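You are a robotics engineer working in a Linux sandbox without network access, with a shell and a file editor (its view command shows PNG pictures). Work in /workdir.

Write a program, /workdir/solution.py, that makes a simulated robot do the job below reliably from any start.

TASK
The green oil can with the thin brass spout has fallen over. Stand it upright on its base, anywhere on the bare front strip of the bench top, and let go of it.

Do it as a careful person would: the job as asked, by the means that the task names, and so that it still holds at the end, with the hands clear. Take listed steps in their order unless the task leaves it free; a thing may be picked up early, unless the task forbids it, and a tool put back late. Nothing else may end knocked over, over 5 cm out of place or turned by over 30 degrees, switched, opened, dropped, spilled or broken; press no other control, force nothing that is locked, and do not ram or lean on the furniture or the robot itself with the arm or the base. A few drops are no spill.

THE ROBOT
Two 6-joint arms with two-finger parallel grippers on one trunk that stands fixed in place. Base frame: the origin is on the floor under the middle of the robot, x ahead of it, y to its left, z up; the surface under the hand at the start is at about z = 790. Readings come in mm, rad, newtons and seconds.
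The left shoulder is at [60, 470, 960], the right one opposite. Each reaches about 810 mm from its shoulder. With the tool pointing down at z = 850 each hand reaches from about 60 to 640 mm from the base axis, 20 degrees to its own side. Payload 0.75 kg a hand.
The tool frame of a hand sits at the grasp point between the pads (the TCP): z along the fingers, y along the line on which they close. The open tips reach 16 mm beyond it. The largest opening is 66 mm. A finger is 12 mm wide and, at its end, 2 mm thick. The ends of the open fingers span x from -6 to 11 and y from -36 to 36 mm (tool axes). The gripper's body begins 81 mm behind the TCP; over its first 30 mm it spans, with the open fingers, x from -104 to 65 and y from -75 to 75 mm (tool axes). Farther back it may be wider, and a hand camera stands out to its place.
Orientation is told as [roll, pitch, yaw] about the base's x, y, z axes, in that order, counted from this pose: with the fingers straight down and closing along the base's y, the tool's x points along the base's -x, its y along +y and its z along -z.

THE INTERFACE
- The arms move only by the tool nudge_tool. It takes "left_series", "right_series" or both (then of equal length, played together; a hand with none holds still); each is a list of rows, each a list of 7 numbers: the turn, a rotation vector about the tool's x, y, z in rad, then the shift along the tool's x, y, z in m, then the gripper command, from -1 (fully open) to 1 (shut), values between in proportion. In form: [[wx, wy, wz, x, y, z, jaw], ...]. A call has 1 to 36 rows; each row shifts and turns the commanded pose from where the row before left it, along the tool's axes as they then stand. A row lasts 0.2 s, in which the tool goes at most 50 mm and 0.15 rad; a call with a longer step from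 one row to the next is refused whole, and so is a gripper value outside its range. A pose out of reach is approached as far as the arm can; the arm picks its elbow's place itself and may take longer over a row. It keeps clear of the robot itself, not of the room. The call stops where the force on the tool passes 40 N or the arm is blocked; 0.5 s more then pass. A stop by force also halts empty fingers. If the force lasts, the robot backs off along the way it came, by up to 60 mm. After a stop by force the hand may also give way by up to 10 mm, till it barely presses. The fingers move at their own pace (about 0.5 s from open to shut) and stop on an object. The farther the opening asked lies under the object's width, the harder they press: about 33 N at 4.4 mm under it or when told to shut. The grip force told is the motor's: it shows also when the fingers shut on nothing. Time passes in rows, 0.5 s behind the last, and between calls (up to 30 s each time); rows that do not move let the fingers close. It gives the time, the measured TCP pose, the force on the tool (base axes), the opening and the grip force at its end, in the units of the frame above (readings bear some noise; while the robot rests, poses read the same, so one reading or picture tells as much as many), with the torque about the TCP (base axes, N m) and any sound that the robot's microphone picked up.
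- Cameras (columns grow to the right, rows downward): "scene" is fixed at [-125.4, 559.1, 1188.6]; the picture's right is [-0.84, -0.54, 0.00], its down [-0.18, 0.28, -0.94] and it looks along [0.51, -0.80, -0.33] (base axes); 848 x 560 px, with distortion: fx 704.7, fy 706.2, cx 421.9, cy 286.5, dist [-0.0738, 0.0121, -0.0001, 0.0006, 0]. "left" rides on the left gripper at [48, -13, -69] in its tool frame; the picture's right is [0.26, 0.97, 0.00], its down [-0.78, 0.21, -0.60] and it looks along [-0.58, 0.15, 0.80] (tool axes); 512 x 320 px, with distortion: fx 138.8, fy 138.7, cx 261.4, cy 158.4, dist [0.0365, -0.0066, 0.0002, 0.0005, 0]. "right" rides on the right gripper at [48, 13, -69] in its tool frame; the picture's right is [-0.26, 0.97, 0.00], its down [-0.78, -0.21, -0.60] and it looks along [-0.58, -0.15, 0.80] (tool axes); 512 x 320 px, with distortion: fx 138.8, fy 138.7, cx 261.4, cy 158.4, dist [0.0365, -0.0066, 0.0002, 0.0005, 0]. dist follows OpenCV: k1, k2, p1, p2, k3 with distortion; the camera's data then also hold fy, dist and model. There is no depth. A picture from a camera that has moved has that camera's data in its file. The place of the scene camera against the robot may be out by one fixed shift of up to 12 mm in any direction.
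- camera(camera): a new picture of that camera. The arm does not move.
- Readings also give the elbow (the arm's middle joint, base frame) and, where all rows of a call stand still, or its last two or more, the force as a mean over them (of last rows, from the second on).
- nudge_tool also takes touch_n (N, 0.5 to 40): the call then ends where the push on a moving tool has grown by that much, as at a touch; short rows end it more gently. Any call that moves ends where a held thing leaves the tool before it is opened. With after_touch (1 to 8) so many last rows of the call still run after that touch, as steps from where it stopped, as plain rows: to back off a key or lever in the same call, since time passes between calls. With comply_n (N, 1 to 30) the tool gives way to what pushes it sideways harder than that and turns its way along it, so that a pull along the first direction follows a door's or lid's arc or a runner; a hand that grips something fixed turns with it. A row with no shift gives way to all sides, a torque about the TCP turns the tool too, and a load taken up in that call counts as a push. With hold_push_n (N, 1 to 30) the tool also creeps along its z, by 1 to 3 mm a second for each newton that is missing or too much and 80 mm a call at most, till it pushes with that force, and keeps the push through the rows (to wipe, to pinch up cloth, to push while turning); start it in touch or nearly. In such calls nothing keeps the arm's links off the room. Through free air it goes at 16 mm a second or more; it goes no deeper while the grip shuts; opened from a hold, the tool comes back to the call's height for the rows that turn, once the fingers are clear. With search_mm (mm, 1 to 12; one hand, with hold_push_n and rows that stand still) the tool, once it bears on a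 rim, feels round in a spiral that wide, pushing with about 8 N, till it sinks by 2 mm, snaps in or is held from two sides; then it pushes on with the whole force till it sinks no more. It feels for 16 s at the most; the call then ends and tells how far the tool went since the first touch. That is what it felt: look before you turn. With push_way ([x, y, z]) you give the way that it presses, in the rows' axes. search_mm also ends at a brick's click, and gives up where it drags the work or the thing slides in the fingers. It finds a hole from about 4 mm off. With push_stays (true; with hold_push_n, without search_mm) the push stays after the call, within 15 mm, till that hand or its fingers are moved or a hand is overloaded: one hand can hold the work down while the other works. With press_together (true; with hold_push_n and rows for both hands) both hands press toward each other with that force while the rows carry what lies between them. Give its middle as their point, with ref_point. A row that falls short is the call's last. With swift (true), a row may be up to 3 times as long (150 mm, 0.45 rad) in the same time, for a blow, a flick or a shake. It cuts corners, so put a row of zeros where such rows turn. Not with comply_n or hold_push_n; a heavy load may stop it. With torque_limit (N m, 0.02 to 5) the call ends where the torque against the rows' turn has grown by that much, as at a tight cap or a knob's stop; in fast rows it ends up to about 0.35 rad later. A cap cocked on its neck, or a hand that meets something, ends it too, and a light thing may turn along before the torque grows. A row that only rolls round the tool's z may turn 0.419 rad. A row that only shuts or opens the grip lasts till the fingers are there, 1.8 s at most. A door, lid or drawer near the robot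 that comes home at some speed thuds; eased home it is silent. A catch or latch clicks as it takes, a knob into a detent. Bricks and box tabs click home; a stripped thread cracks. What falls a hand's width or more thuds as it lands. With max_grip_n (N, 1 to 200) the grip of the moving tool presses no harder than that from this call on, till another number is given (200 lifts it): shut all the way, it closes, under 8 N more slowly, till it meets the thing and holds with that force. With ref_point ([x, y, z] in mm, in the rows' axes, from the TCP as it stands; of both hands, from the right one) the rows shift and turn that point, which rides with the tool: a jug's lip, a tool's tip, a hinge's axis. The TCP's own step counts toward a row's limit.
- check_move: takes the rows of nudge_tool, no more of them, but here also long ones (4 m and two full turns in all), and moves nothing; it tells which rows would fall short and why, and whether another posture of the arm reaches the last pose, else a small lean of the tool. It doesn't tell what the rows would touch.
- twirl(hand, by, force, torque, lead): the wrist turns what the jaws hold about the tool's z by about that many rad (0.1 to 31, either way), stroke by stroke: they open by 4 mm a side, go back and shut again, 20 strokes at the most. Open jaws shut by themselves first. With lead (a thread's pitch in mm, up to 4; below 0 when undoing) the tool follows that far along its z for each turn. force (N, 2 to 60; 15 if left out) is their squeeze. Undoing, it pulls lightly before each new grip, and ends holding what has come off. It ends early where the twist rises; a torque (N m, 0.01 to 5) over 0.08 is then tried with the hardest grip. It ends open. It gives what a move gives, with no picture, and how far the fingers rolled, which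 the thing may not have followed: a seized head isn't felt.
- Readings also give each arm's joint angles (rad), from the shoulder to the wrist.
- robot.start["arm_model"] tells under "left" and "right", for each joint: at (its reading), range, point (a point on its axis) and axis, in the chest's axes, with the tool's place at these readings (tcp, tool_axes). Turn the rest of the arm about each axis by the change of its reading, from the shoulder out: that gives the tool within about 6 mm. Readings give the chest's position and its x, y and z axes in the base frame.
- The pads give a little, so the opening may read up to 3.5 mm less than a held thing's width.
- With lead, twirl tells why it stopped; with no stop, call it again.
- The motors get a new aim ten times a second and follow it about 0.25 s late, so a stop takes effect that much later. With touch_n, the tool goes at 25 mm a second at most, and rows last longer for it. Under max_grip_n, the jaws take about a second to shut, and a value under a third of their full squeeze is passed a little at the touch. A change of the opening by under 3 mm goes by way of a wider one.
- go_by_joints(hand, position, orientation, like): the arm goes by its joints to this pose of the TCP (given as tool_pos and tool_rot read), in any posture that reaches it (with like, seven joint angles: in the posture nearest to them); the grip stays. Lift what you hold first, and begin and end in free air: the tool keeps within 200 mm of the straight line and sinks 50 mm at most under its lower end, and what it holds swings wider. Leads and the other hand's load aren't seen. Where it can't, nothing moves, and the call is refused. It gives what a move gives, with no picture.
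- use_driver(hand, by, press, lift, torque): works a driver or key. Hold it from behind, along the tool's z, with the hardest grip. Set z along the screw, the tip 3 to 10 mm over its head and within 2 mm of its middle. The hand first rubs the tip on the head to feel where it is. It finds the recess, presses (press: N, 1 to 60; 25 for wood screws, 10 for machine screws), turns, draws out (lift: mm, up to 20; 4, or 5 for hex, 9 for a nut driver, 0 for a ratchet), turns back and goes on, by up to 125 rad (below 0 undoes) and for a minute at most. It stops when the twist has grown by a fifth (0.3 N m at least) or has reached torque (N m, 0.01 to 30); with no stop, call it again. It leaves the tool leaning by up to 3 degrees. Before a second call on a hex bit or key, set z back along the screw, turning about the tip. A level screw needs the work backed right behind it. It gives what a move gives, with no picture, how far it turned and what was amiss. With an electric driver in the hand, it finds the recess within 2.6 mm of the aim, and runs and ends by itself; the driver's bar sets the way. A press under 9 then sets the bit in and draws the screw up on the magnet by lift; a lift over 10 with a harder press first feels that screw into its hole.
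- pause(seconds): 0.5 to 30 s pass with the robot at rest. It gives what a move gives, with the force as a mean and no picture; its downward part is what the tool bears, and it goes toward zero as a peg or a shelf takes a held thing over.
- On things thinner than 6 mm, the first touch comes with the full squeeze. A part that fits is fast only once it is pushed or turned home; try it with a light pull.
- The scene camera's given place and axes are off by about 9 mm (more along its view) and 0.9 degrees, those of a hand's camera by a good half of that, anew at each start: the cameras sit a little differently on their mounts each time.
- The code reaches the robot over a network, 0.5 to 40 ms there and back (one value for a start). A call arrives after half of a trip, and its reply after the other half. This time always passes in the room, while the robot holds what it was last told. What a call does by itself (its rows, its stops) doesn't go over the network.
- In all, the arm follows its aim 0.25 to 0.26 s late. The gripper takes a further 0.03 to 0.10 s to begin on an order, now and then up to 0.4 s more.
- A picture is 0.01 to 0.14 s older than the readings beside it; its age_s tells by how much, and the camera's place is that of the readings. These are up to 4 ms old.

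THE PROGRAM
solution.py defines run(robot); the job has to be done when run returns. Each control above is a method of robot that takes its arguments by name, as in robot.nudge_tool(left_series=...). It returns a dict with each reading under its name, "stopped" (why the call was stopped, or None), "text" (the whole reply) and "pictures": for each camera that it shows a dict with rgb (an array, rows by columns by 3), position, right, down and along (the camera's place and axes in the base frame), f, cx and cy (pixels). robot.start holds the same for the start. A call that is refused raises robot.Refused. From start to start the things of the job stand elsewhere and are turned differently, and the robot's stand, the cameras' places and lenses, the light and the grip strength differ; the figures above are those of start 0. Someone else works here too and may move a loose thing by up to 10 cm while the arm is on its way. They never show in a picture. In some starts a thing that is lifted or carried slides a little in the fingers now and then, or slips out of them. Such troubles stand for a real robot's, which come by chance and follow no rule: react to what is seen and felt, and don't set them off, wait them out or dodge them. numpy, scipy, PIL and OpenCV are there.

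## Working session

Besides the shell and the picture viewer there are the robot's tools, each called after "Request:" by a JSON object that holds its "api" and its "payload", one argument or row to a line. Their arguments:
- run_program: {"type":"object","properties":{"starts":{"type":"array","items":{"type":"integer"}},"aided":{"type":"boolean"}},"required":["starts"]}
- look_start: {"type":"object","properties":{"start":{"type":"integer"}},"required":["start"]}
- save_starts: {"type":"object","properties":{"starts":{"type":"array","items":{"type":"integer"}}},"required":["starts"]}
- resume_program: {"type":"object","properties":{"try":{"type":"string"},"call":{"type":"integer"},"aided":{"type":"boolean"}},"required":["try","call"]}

Start 0 reads:
t: 0.0
left_tool_pos: [333.3, 118.0, 987.5]
left_tool_rot: [0.008, 0.007, -0.004]
left_wrist_force: [-0.2, 0.1, -0.1]
left_torque: [0.01, 0.06, 0.0]
left_grip_width: 66.0
left_finger_force: 0.0
left_joint angles: [0.909, 0.318, 0.0, 1.384, 0.0, 1.452, 0.906]
left_elbow: [152.0, 351.0, 1226.0]
right_tool_pos: [368.5, -197.2, 987.9]
right_tool_rot: [-0.008, 0.009, 0.0]
right_wrist_force: [-0.2, -0.2, -0.7]
right_torque: [0.0, -0.01, -0.02]
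right_grip_width: 66.0
right_finger_force: 0.0
right_joint angles: [0.724, 0.206, 0.0, 1.546, 0.0, 1.403, 0.723]
right_elbow: [149.0, -391.0, 1242.1]
chest position: [0.0, -0.0, 959.9]
chest axes: [[1.0, -0.0002, 0.0], [0.0002, 1.0, 0.0], [0.0, 0.0, 1.0]]
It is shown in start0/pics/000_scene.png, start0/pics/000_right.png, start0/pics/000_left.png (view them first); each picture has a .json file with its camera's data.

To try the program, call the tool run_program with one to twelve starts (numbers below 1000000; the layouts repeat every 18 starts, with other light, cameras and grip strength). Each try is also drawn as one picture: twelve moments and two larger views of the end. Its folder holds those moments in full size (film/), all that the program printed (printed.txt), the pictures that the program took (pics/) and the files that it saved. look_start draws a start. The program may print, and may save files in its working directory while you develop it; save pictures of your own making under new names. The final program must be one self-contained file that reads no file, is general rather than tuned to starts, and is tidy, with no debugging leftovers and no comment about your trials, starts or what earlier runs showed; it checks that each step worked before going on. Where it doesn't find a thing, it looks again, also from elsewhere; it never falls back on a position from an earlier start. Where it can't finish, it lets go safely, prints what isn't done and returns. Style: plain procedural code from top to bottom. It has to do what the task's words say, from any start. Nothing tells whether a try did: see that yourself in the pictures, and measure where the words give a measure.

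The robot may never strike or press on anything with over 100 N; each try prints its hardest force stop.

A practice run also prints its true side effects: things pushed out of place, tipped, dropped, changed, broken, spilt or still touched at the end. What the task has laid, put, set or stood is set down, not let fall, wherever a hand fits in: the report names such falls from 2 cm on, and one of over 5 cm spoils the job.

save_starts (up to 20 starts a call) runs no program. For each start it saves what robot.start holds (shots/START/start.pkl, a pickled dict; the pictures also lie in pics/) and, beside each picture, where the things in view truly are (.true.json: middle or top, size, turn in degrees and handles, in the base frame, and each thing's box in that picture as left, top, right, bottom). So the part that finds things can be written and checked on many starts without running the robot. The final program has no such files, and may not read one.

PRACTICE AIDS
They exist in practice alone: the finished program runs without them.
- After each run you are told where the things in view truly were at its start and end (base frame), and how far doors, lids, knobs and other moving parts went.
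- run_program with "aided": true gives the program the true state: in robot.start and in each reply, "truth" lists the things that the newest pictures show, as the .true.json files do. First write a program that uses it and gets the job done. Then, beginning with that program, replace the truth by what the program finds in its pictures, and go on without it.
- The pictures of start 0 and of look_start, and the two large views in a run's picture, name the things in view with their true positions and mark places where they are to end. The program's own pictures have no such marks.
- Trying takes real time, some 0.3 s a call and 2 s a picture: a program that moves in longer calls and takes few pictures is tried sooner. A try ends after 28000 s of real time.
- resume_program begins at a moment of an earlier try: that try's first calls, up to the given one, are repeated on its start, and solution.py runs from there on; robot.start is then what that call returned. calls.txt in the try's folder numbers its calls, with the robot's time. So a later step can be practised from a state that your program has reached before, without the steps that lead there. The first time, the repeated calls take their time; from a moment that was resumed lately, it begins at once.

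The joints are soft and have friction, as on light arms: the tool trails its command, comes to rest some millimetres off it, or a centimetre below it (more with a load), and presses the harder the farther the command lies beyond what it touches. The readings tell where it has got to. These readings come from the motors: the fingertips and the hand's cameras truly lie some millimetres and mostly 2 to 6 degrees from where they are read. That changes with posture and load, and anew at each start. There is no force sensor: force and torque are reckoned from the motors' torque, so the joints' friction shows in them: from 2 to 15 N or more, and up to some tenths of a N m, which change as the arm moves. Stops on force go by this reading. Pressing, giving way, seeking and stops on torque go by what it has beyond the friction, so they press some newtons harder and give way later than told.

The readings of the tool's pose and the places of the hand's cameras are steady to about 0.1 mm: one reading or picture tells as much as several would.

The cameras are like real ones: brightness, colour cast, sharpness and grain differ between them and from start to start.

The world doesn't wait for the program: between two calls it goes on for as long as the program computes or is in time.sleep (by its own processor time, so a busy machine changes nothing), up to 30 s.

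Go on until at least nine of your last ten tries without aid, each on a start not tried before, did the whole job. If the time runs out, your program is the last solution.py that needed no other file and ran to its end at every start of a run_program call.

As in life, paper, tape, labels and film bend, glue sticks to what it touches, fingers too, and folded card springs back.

```bash
cd /workdir; ls -laR . | head -50; cat start0/pics/*.json
```

```text
.:
total 16
drwxr-xr-x  4 agent agent 4096 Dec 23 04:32 .
drwxr-xr-x 22 root  root  4096 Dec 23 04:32 ..
drwxr-xr-x  2 agent agent 4096 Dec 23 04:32 pics
drwxr-xr-x  3 agent agent 4096 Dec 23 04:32 start0

./pics:
total 8
drwxr-xr-x 2 agent agent 4096 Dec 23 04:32 .
drwxr-xr-x 4 agent agent 4096 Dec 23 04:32 ..

./start0:
total 12
drwxr-xr-x 3 agent agent 4096 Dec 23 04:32 .
drwxr-xr-x 4 agent agent 4096 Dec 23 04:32 ..
drwxr-xr-x 2 agent agent 4096 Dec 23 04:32 pics

./start0/pics:
total 1208
drwxr-xr-x 2 agent agent   4096 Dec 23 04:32 .
drwxr-xr-x 3 agent agent   4096 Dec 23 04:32 ..
-rw-r--r-- 1 agent agent    274 Jan  1  1970 000_left.json
-rw-r--r-- 1 agent agent 215234 Jan  1  1970 000_left.png
-rw-r--r-- 1 agent agent    275 Jan  1  1970 000_right.json
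-rw-r--r-- 1 agent agent 274522 Jan  1  1970 000_right.png
-rw-r--r-- 1 agent agent    277 Jan  1  1970 000_scene.json
-rw-r--r-- 1 agent agent 718590 Jan  1  1970 000_scene.png
{"position": [286.1, 105.2, 1056.7], "right": [-0.2537, 0.9673, 0.0109], "down": [0.7806, 0.1981, 0.5928], "along": [0.5712, 0.1588, -0.8053], "f": 138.8, "cx": 261.4, "cy": 158.4, "fy": 138.7, "dist": [0.0365, -0.0066, 0.0002, 0.0005, 0], "model": "radial", "age_s": 0.028}{"position": [322.4, -184.1, 1058.0], "right": [0.2549, 0.9669, -0.0097], "down": [0.782, -0.2002, 0.5903], "along": [0.5688, -0.158, -0.8071], "f": 138.8, "cx": 261.4, "cy": 158.4, "fy": 138.7, "dist": [0.0365, -0.0066, 0.0002, 0.0005, 0], "model": "radial", "age_s": 0.047}{"position": [-125.4, 559.1, 1188.6], "right": [-0.8437, -0.5368, 0.0], "down": [-0.1778, 0.2795, -0.9435], "along": [0.5065, -0.7961, -0.3313], "f": 704.7, "cx": 421.9, "cy": 286.5, "fy": 706.2, "dist": [-0.0738, 0.0121, -0.0001, 0.0006, 0], "model": "radial", "age_s": 0.052}
```

View /workdir/start0/pics/000_scene.png

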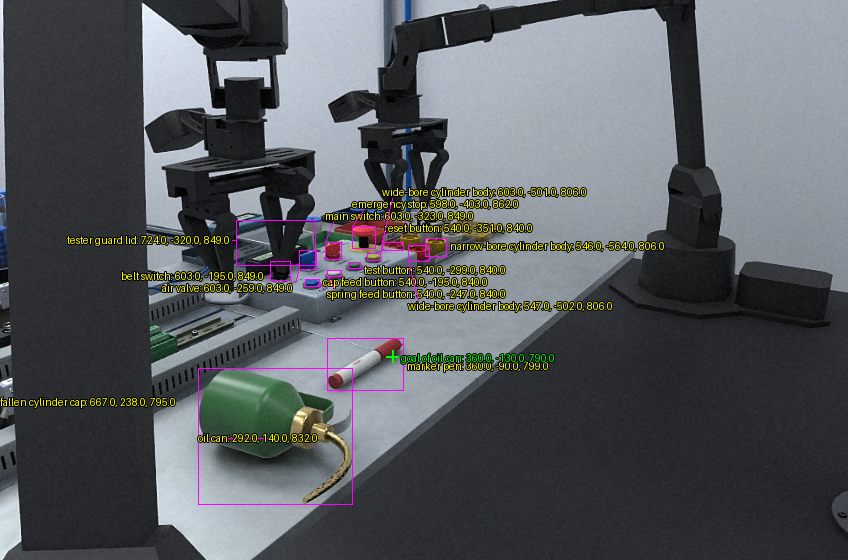

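View /workdir/start0/pics/000_right.png

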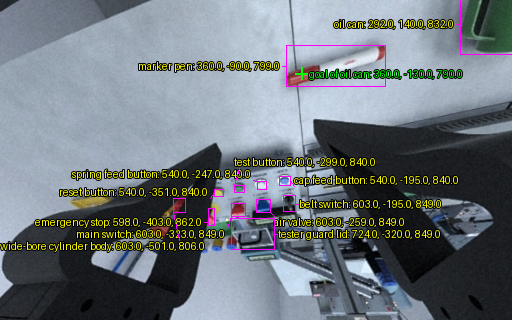

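View /workdir/start0/pics/000_left.png

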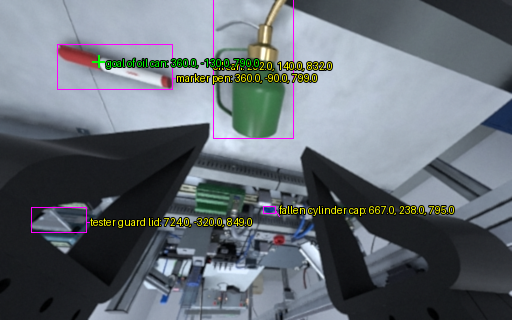

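Request:
{"api": "save_starts", "payload": {
  "starts": [0,1,2,3,4,5,6,7,8,9,10,11,12,13,14,15,16,17]
}}

```text
shots/0: start.pkl, pics/000_scene.true.json, pics/000_right.true.json, pics/000_left.true.json
shots/1: start.pkl, pics/000_scene.true.json, pics/000_right.true.json, pics/000_left.true.json
shots/2: start.pkl, pics/000_scene.true.json, pics/000_right.true.json, pics/000_left.true.json
shots/3: start.pkl, pics/000_scene.true.json, pics/000_right.true.json, pics/000_left.true.json
shots/4: start.pkl, pics/000_scene.true.json, pics/000_right.true.json, pics/000_left.true.json
shots/5: start.pkl, pics/000_scene.true.json, pics/000_right.true.json, pics/000_left.true.json
shots/6: start.pkl, pics/000_scene.true.json, pics/000_right.true.json, pics/000_left.true.json
shots/7: start.pkl, pics/000_scene.true.json, pics/000_right.true.json, pics/000_left.true.json
shots/8: start.pkl, pics/000_scene.true.json, pics/000_right.true.json, pics/000_left.true.json
shots/9: start.pkl, pics/000_scene.true.json, pics/000_right.true.json, pics/000_left.true.json
shots/10: start.pkl, pics/000_scene.true.json, pics/000_right.true.json, pics/000_left.true.json
shots/11: start.pkl, pics/000_scene.true.json, pics/000_right.true.json, pics/000_left.true.json
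shots/12: start.pkl, pics/000_scene.true.json, pics/000_right.true.json, pics/000_left.true.json
shots/13: start.pkl, pics/000_scene.true.json, pics/000_right.true.json, pics/000_left.true.json
shots/14: start.pkl, pics/000_scene.true.json, pics/000_right.true.json, pics/000_left.true.json
shots/15: start.pkl, pics/000_scene.true.json, pics/000_right.true.json, pics/000_left.true.json
shots/16: start.pkl, pics/000_scene.true.json, pics/000_right.true.json, pics/000_left.true.json
shots/17: start.pkl, pics/000_scene.true.json, pics/000_right.true.json, pics/000_left.true.json
```

```bash
cd /workdir; ls -R shots | head -40; nproc; python3 -c "import cv2, scipy, numpy; print(cv2.__version__, scipy.__version__, numpy.__version__)"; pip list 2>/dev/null
```

```text
shots:
0
1
10
11
12
13
14
15
16
17
2
3
4
5
6
7
8
9

shots/0:
pics
start.pkl

shots/0/pics:
000_left.json
000_left.png
000_left.true.json
000_right.json
000_right.png
000_right.true.json
000_scene.json
000_scene.png
000_scene.true.json

shots/1:
pics
start.pkl

shots/1/pics:
2
4.12.0 1.16.1 2.3.5
```

```bash
cd /workdir; mkdir -p dev; cat > dev/mont.py <<'E'
import sys,cv2,numpy as np
def mont(files,out,cols,scale=1,labels=None):
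    ims=[cv2.imread(f) if isinstance(f,str) else f for f in files]
    ims=[cv2.resize(i,None,fx=scale,fy=scale,interpolation=cv2.INTER_AREA if scale<1 else cv2.INTER_CUBIC) for i in ims]
    h=max(i.shape[0] for i in ims);w=max(i.shape[1] for i in ims)
    rows=(len(ims)+cols-1)//cols
    M=np.zeros((rows*h,cols*w,3),np.uint8)
    for k,i in enumerate(ims):
        r,c=divmod(k,cols)
        M[r*h:r*h+i.shape[0],c*w:c*w+i.shape[1]]=i
        cv2.putText(M,str(labels[k] if labels else k),(c*w+4,r*h+16),0,0.55,(0,255,255),2)
    cv2.imwrite(out,M)
E
cd dev; python3 -c "
from mont import *
mont([f'../shots/{s}/pics/000_scene.png' for s in range(18)],'m_scene.png',4,0.55)
mont([f'../shots/{s}/pics/000_left.png' for s in range(18)],'m_left.png',4,0.9)
import json
for s in range(18):
    t=json.load(open(f'../shots/{s}/pics/000_scene.true.json'))
    c=json.load(open(f'../shots/{s}/pics/000_scene.json'))
    import pickle
    d=pickle.load(open(f'../shots/{s}/start.pkl','rb'))
    print(s,[ (o['top'],o['size'],o['yaw']) for o in t['things'] if 'strip' in o['name']],c['position'],d['left_tool_pos'],d['right_tool_pos'],d['chest position'])
"
```

```text
0 [([360.0, -130.0, 790.0], [1340.0, 250.0], -90.0)] [-125.4, 559.1, 1188.6] [333.3, 118.0, 987.5] [368.5, -197.2, 987.9] [0.0, -0.0, 959.9]
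1 [([360.0, -130.0, 790.0], [1340.0, 250.0], -90.0)] [-201.9, 502.4, 1239.8] [331.3, 124.4, 988.0] [265.6, -116.7, 1089.6] [-0.3, -0.2, 960.0]
2 [([360.0, -130.0, 790.0], [1340.0, 250.0], -90.0)] [-170.1, 514.1, 1251.1] [368.1, 198.0, 1036.8] [311.9, -168.9, 1089.2] [0.0, -0.0, 959.9]
3 [([360.0, -180.0, 790.0], [1340.0, 250.0], -90.0)] [-96.6, 546.4, 1183.1] [342.8, 89.6, 1031.5] [377.7, -256.3, 1038.4] [0.1, 0.1, 959.9]
4 [([410.0, -130.0, 790.0], [1340.0, 250.0], -90.0)] [876.9, -293.5, 1123.1] [260.3, 127.4, 1086.8] [329.1, -130.4, 1023.9] [0.0, 0.2, 960.0]
5 [([410.0, -180.0, 790.0], [1340.0, 250.0], -90.0)] [710.6, -505.3, 1188.5] [345.0, 78.4, 986.6] [305.5, -179.3, 1090.3] [-0.1, 0.1, 960.0]
6 [([360.0, -130.0, 790.0], [1340.0, 250.0], -90.0)] [876.3, -85.7, 1228.1] [326.7, 136.8, 987.8] [316.9, -158.6, 1049.7] [-0.0, 0.0, 960.0]
7 [([410.0, -130.0, 790.0], [1340.0, 250.0], -90.0)] [950.3, -130.2, 1103.3] [309.9, 172.0, 1085.1] [335.7, -112.0, 986.8] [0.0, 0.0, 960.0]
8 [([360.0, -80.0, 790.0], [1340.0, 250.0], -90.0)] [-315.4, 425.8, 1213.2] [361.9, 209.0, 1040.9] [342.2, -90.1, 987.1] [-0.1, 0.1, 960.2]
9 [([360.0, -130.0, 790.0], [1340.0, 250.0], -90.0)] [882.7, 146.2, 1203.4] [338.7, 103.7, 1029.1] [378.7, -176.7, 988.2] [-0.0, 0.1, 960.0]
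10 [([360.0, -80.0, 790.0], [1340.0, 250.0], -90.0)] [911.6, 188.1, 1183.7] [339.7, 244.3, 1036.2] [280.0, -76.1, 1074.5] [0.0, -0.1, 960.0]
11 [([360.0, -80.0, 790.0], [1340.0, 250.0], -90.0)] [684.2, -427.6, 1206.6] [352.3, 225.3, 1016.9] [348.5, -61.6, 986.7] [0.1, 0.1, 959.9]
12 [([410.0, -130.0, 790.0], [1340.0, 250.0], -90.0)] [761.9, 918.0, 1295.6] [337.2, 108.0, 1008.1] [324.1, -142.7, 1020.9] [-0.2, -0.2, 959.9]
13 [([410.0, -130.0, 790.0], [1340.0, 250.0], -90.0)] [897.4, 290.8, 1190.8] [268.2, 110.7, 1068.5] [272.6, -98.6, 1064.3] [-0.1, 0.1, 959.8]
14 [([360.0, -130.0, 790.0], [1340.0, 250.0], -90.0)] [-90.4, -504.3, 1260.2] [321.2, 149.5, 1038.3] [367.0, -200.2, 1030.1] [0.1, 0.0, 959.9]
15 [([360.0, -130.0, 790.0], [1340.0, 250.0], -90.0)] [835.6, 281.9, 1246.3] [376.4, 181.8, 987.6] [321.1, -149.9, 1046.5] [-0.2, -0.0, 960.0]
16 [([360.0, -180.0, 790.0], [1340.0, 250.0], -90.0)] [908.5, -150.2, 1107.0] [334.3, 115.7, 1026.2] [335.3, -250.3, 1088.9] [-0.0, -0.1, 960.0]
17 [([410.0, -130.0, 790.0], [1340.0, 250.0], -90.0)] [890.3, 359.7, 1123.2] [322.8, 146.0, 1014.3] [325.9, -138.5, 1030.3] [0.0, 0.0, 959.9]
```

View /workdir/dev/m_scene.png

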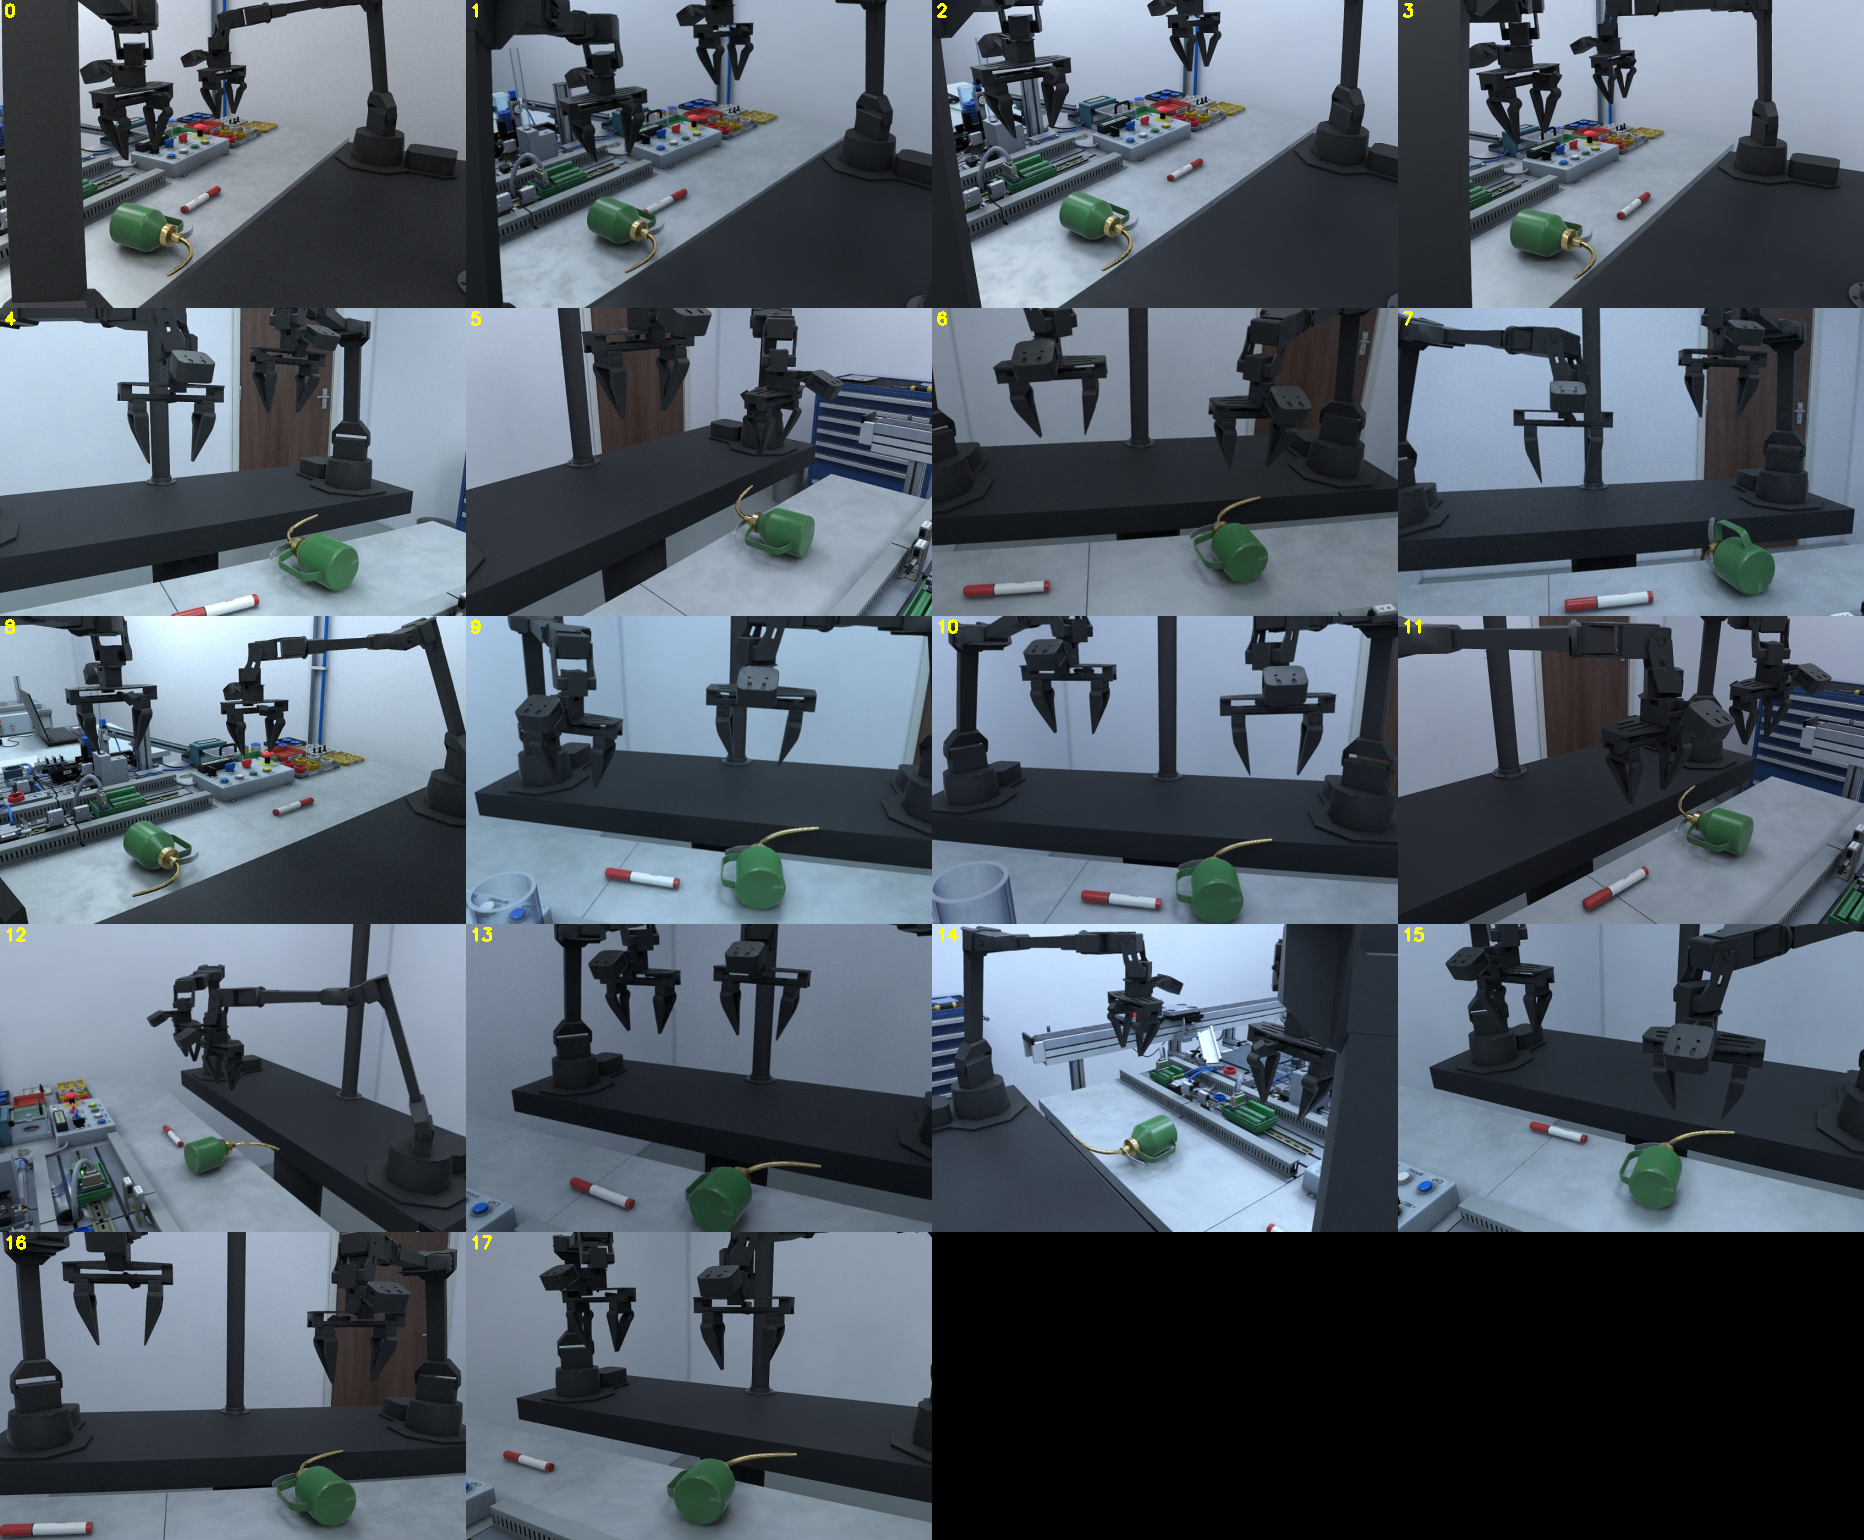

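View /workdir/dev/m_left.png

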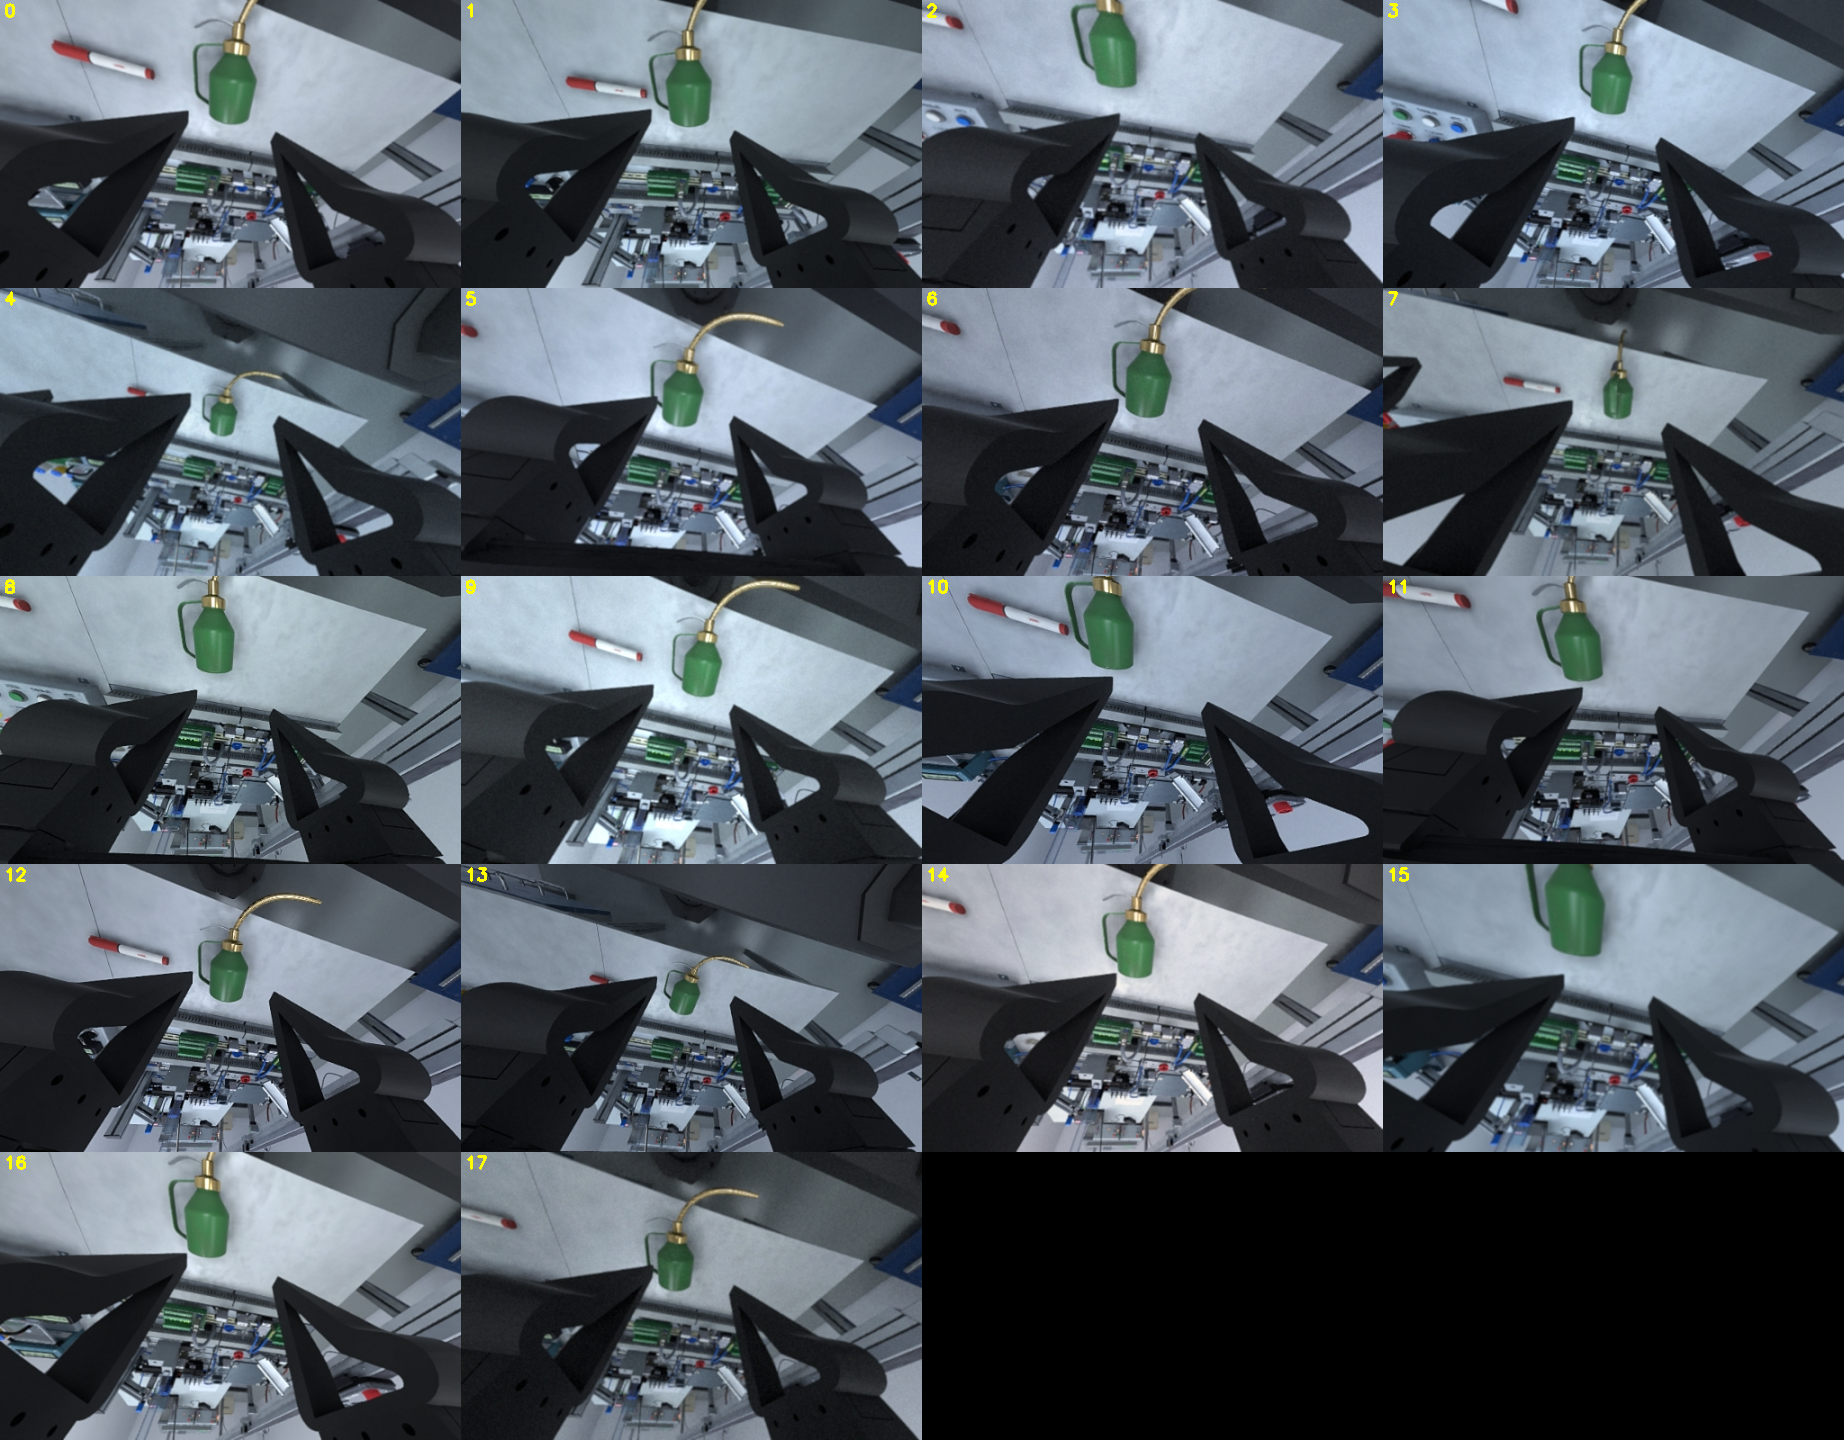

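```bash
cd /workdir/dev; python3 -c "
from mont import *
import json
ims=[];L=[]
for s in [0,1,8,5,7,11,12,14,13,17,4,15]:
    t=json.load(open(f'../shots/{s}/pics/000_scene.true.json'))
    b=[o['box'] for o in t['things'] if 'oil' in o['name']][0]
    im=cv2.imread(f'../shots/{s}/pics/000_scene.png')
    im=cv2.copyMakeBorder(im,150,150,150,150,0)
    cx,cy=(b[0]+b[2])//2+150,(b[1]+b[3])//2+150
    ims.append(im[cy-90:cy+90,cx-125:cx+125]);L.append(s)
mont(ims,'m_crop.png',3,2.5,L)
"
```

```text
(no output)
```

View /workdir/dev/m_crop.png

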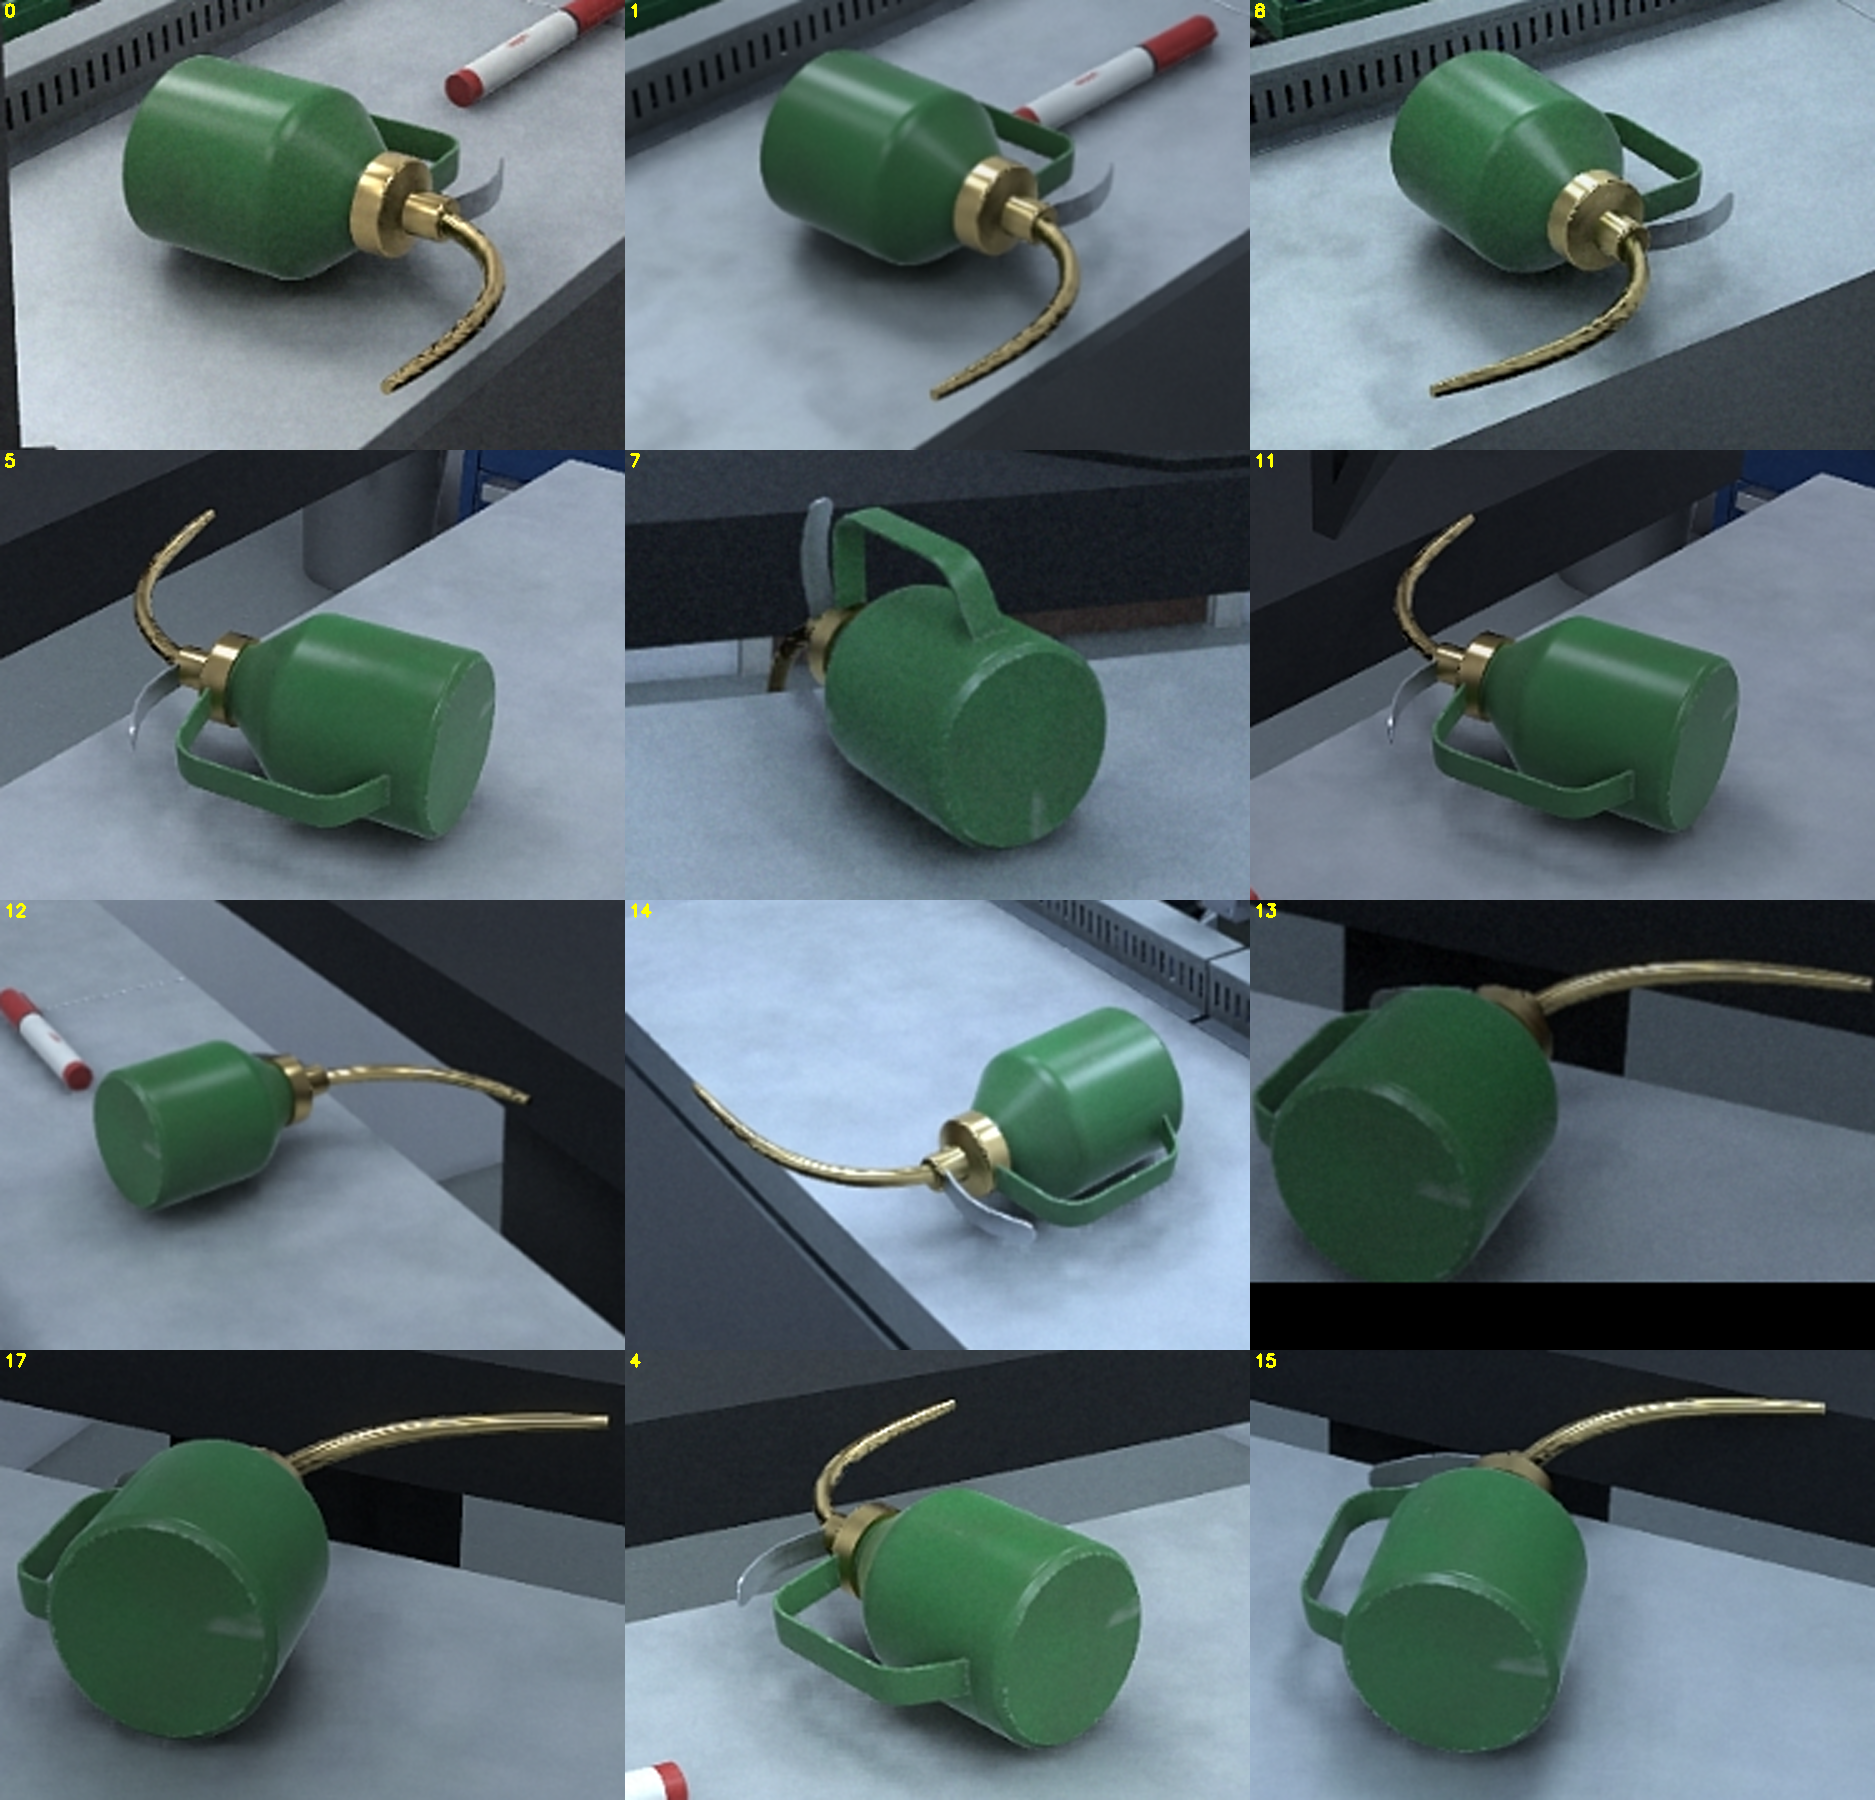

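```bash
cd /workdir/dev; cat > geo.py <<'E'
import numpy as np, cv2, pickle, json
from scipy.spatial.transform import Rotation as Rot
def project(cam,P):
    d=np.atleast_2d(P)-np.array(cam['position'])
    z=np.maximum(d@np.array(cam['along']),1e-3)
    x=d@np.array(cam['right'])/z;y=d@np.array(cam['down'])/z
    k1,k2,p1,p2,k3=cam['dist'];r2=x*x+y*y
    g=1+k1*r2+k2*r2**2+k3*r2**3
    return np.c_[cam['f']*(x*g+2*p1*x*y+p2*(r2+2*x*x))+cam['cx'],cam['fy']*(y*g+p1*(r2+2*y*y)+2*p2*x*y)+cam['cy']]
def rays(cam,uv):
    K=np.array([[cam['f'],0,cam['cx']],[0,cam['fy'],cam['cy']],[0,0,1]])
    n=cv2.undistortPoints(np.array(uv,float).reshape(-1,1,2),K,np.array(cam['dist'],float)).reshape(-1,2)
    d=n[:,:1]*np.array(cam['right'])+n[:,1:]*np.array(cam['down'])+np.array(cam['along'])
    return d/np.linalg.norm(d,axis=1,keepdims=True)
def true_pose(o):
    c=np.array(o['centre']);h=np.array(o['handles'][0]);d=h-c
    yaw=np.radians(o['yaw']);t=np.radians(o['tilt'])
    best=None
    for az in np.radians(np.arange(0,360,0.5)):
        a=np.array([np.cos(az)*np.sin(t),np.sin(az)*np.sin(t),np.cos(t)])
        x=d-(d@a)*a;r=np.linalg.norm(x);x/=r
        e=abs(d@a+33)+(abs(np.angle(np.exp(1j*(np.arctan2(x[1],x[0])-yaw))))*90*np.hypot(x[0],x[1]))
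        if best is None or e<best[0]: best=(e,a,x)
    e,a,x=best
    return c-93*a+30.5*x,np.c_[x,np.cross(a,x),a]
def load(s):
    d=pickle.load(open(f'/workdir/shots/{s}/start.pkl','rb'))
    t=json.load(open(f'/workdir/shots/{s}/pics/000_scene.true.json'))
    return d,[o for o in t['things'] if 'oil' in o['name']][0],t
E
python3 -c "
from geo import *
from mont import *
ims=[]
for s,c in [(0,'scene'),(14,'scene'),(5,'scene'),(9,'left'),(12,'scene'),(5,'left')]:
    d,o,t=load(s);p,R=true_pose(o);print(s,p,R[:,0],R[:,2])
    cam=d['pictures'][c]
    U,V=np.meshgrid(np.arange(-150,90,0.4),np.arange(220,-30,-0.4))
    P=p+U.reshape(-1,1)*R[:,0]+V.reshape(-1,1)*R[:,2]
    uv=project(cam,P).astype(np.float32)
    im=cv2.remap(cam['rgb'][...,::-1].copy(),uv[:,0].reshape(U.shape),uv[:,1].reshape(U.shape),cv2.INTER_CUBIC)
    for u in range(-140,90,20):
        x=int((u+150)/0.4);cv2.line(im,(x,0),(x,700),(255,255,0) if u==0 else (90,90,0),1);cv2.putText(im,str(u),(x-10,620),0,0.35,(0,0,255))
    for v in range(-20,220,20):
        y=int((220-v)/0.4);cv2.line(im,(0,y),(700,y),(90,90,0),1);cv2.putText(im,str(v),(0,y),0,0.35,(0,0,255))
    ims.append(im)
mont(ims,'m_rect.png',3)
"
```

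```text
0 [388.35548799 123.1341983  828.77282363] [ 0.1401503  -0.97727635 -0.1590246 ] [-0.99011725 -0.1391519  -0.01745241]
14 [388.35548799 123.1341983  828.77282363] [ 0.1401503  -0.97727635 -0.1590246 ] [-0.99011725 -0.1391519  -0.01745241]
5 [438.35548799  73.1341983  828.77282363] [ 0.1401503  -0.97727635 -0.1590246 ] [-0.99011725 -0.1391519  -0.01745241]
9 [388.35548799 123.1341983  828.77282363] [ 0.1401503  -0.97727635 -0.1590246 ] [-0.99011725 -0.1391519  -0.01745241]
12 [438.35548799 123.1341983  828.77282363] [ 0.1401503  -0.97727635 -0.1590246 ] [-0.99011725 -0.1391519  -0.01745241]
5 [438.35548799  73.1341983  828.77282363] [ 0.1401503  -0.97727635 -0.1590246 ] [-0.99011725 -0.1391519  -0.01745241]
```

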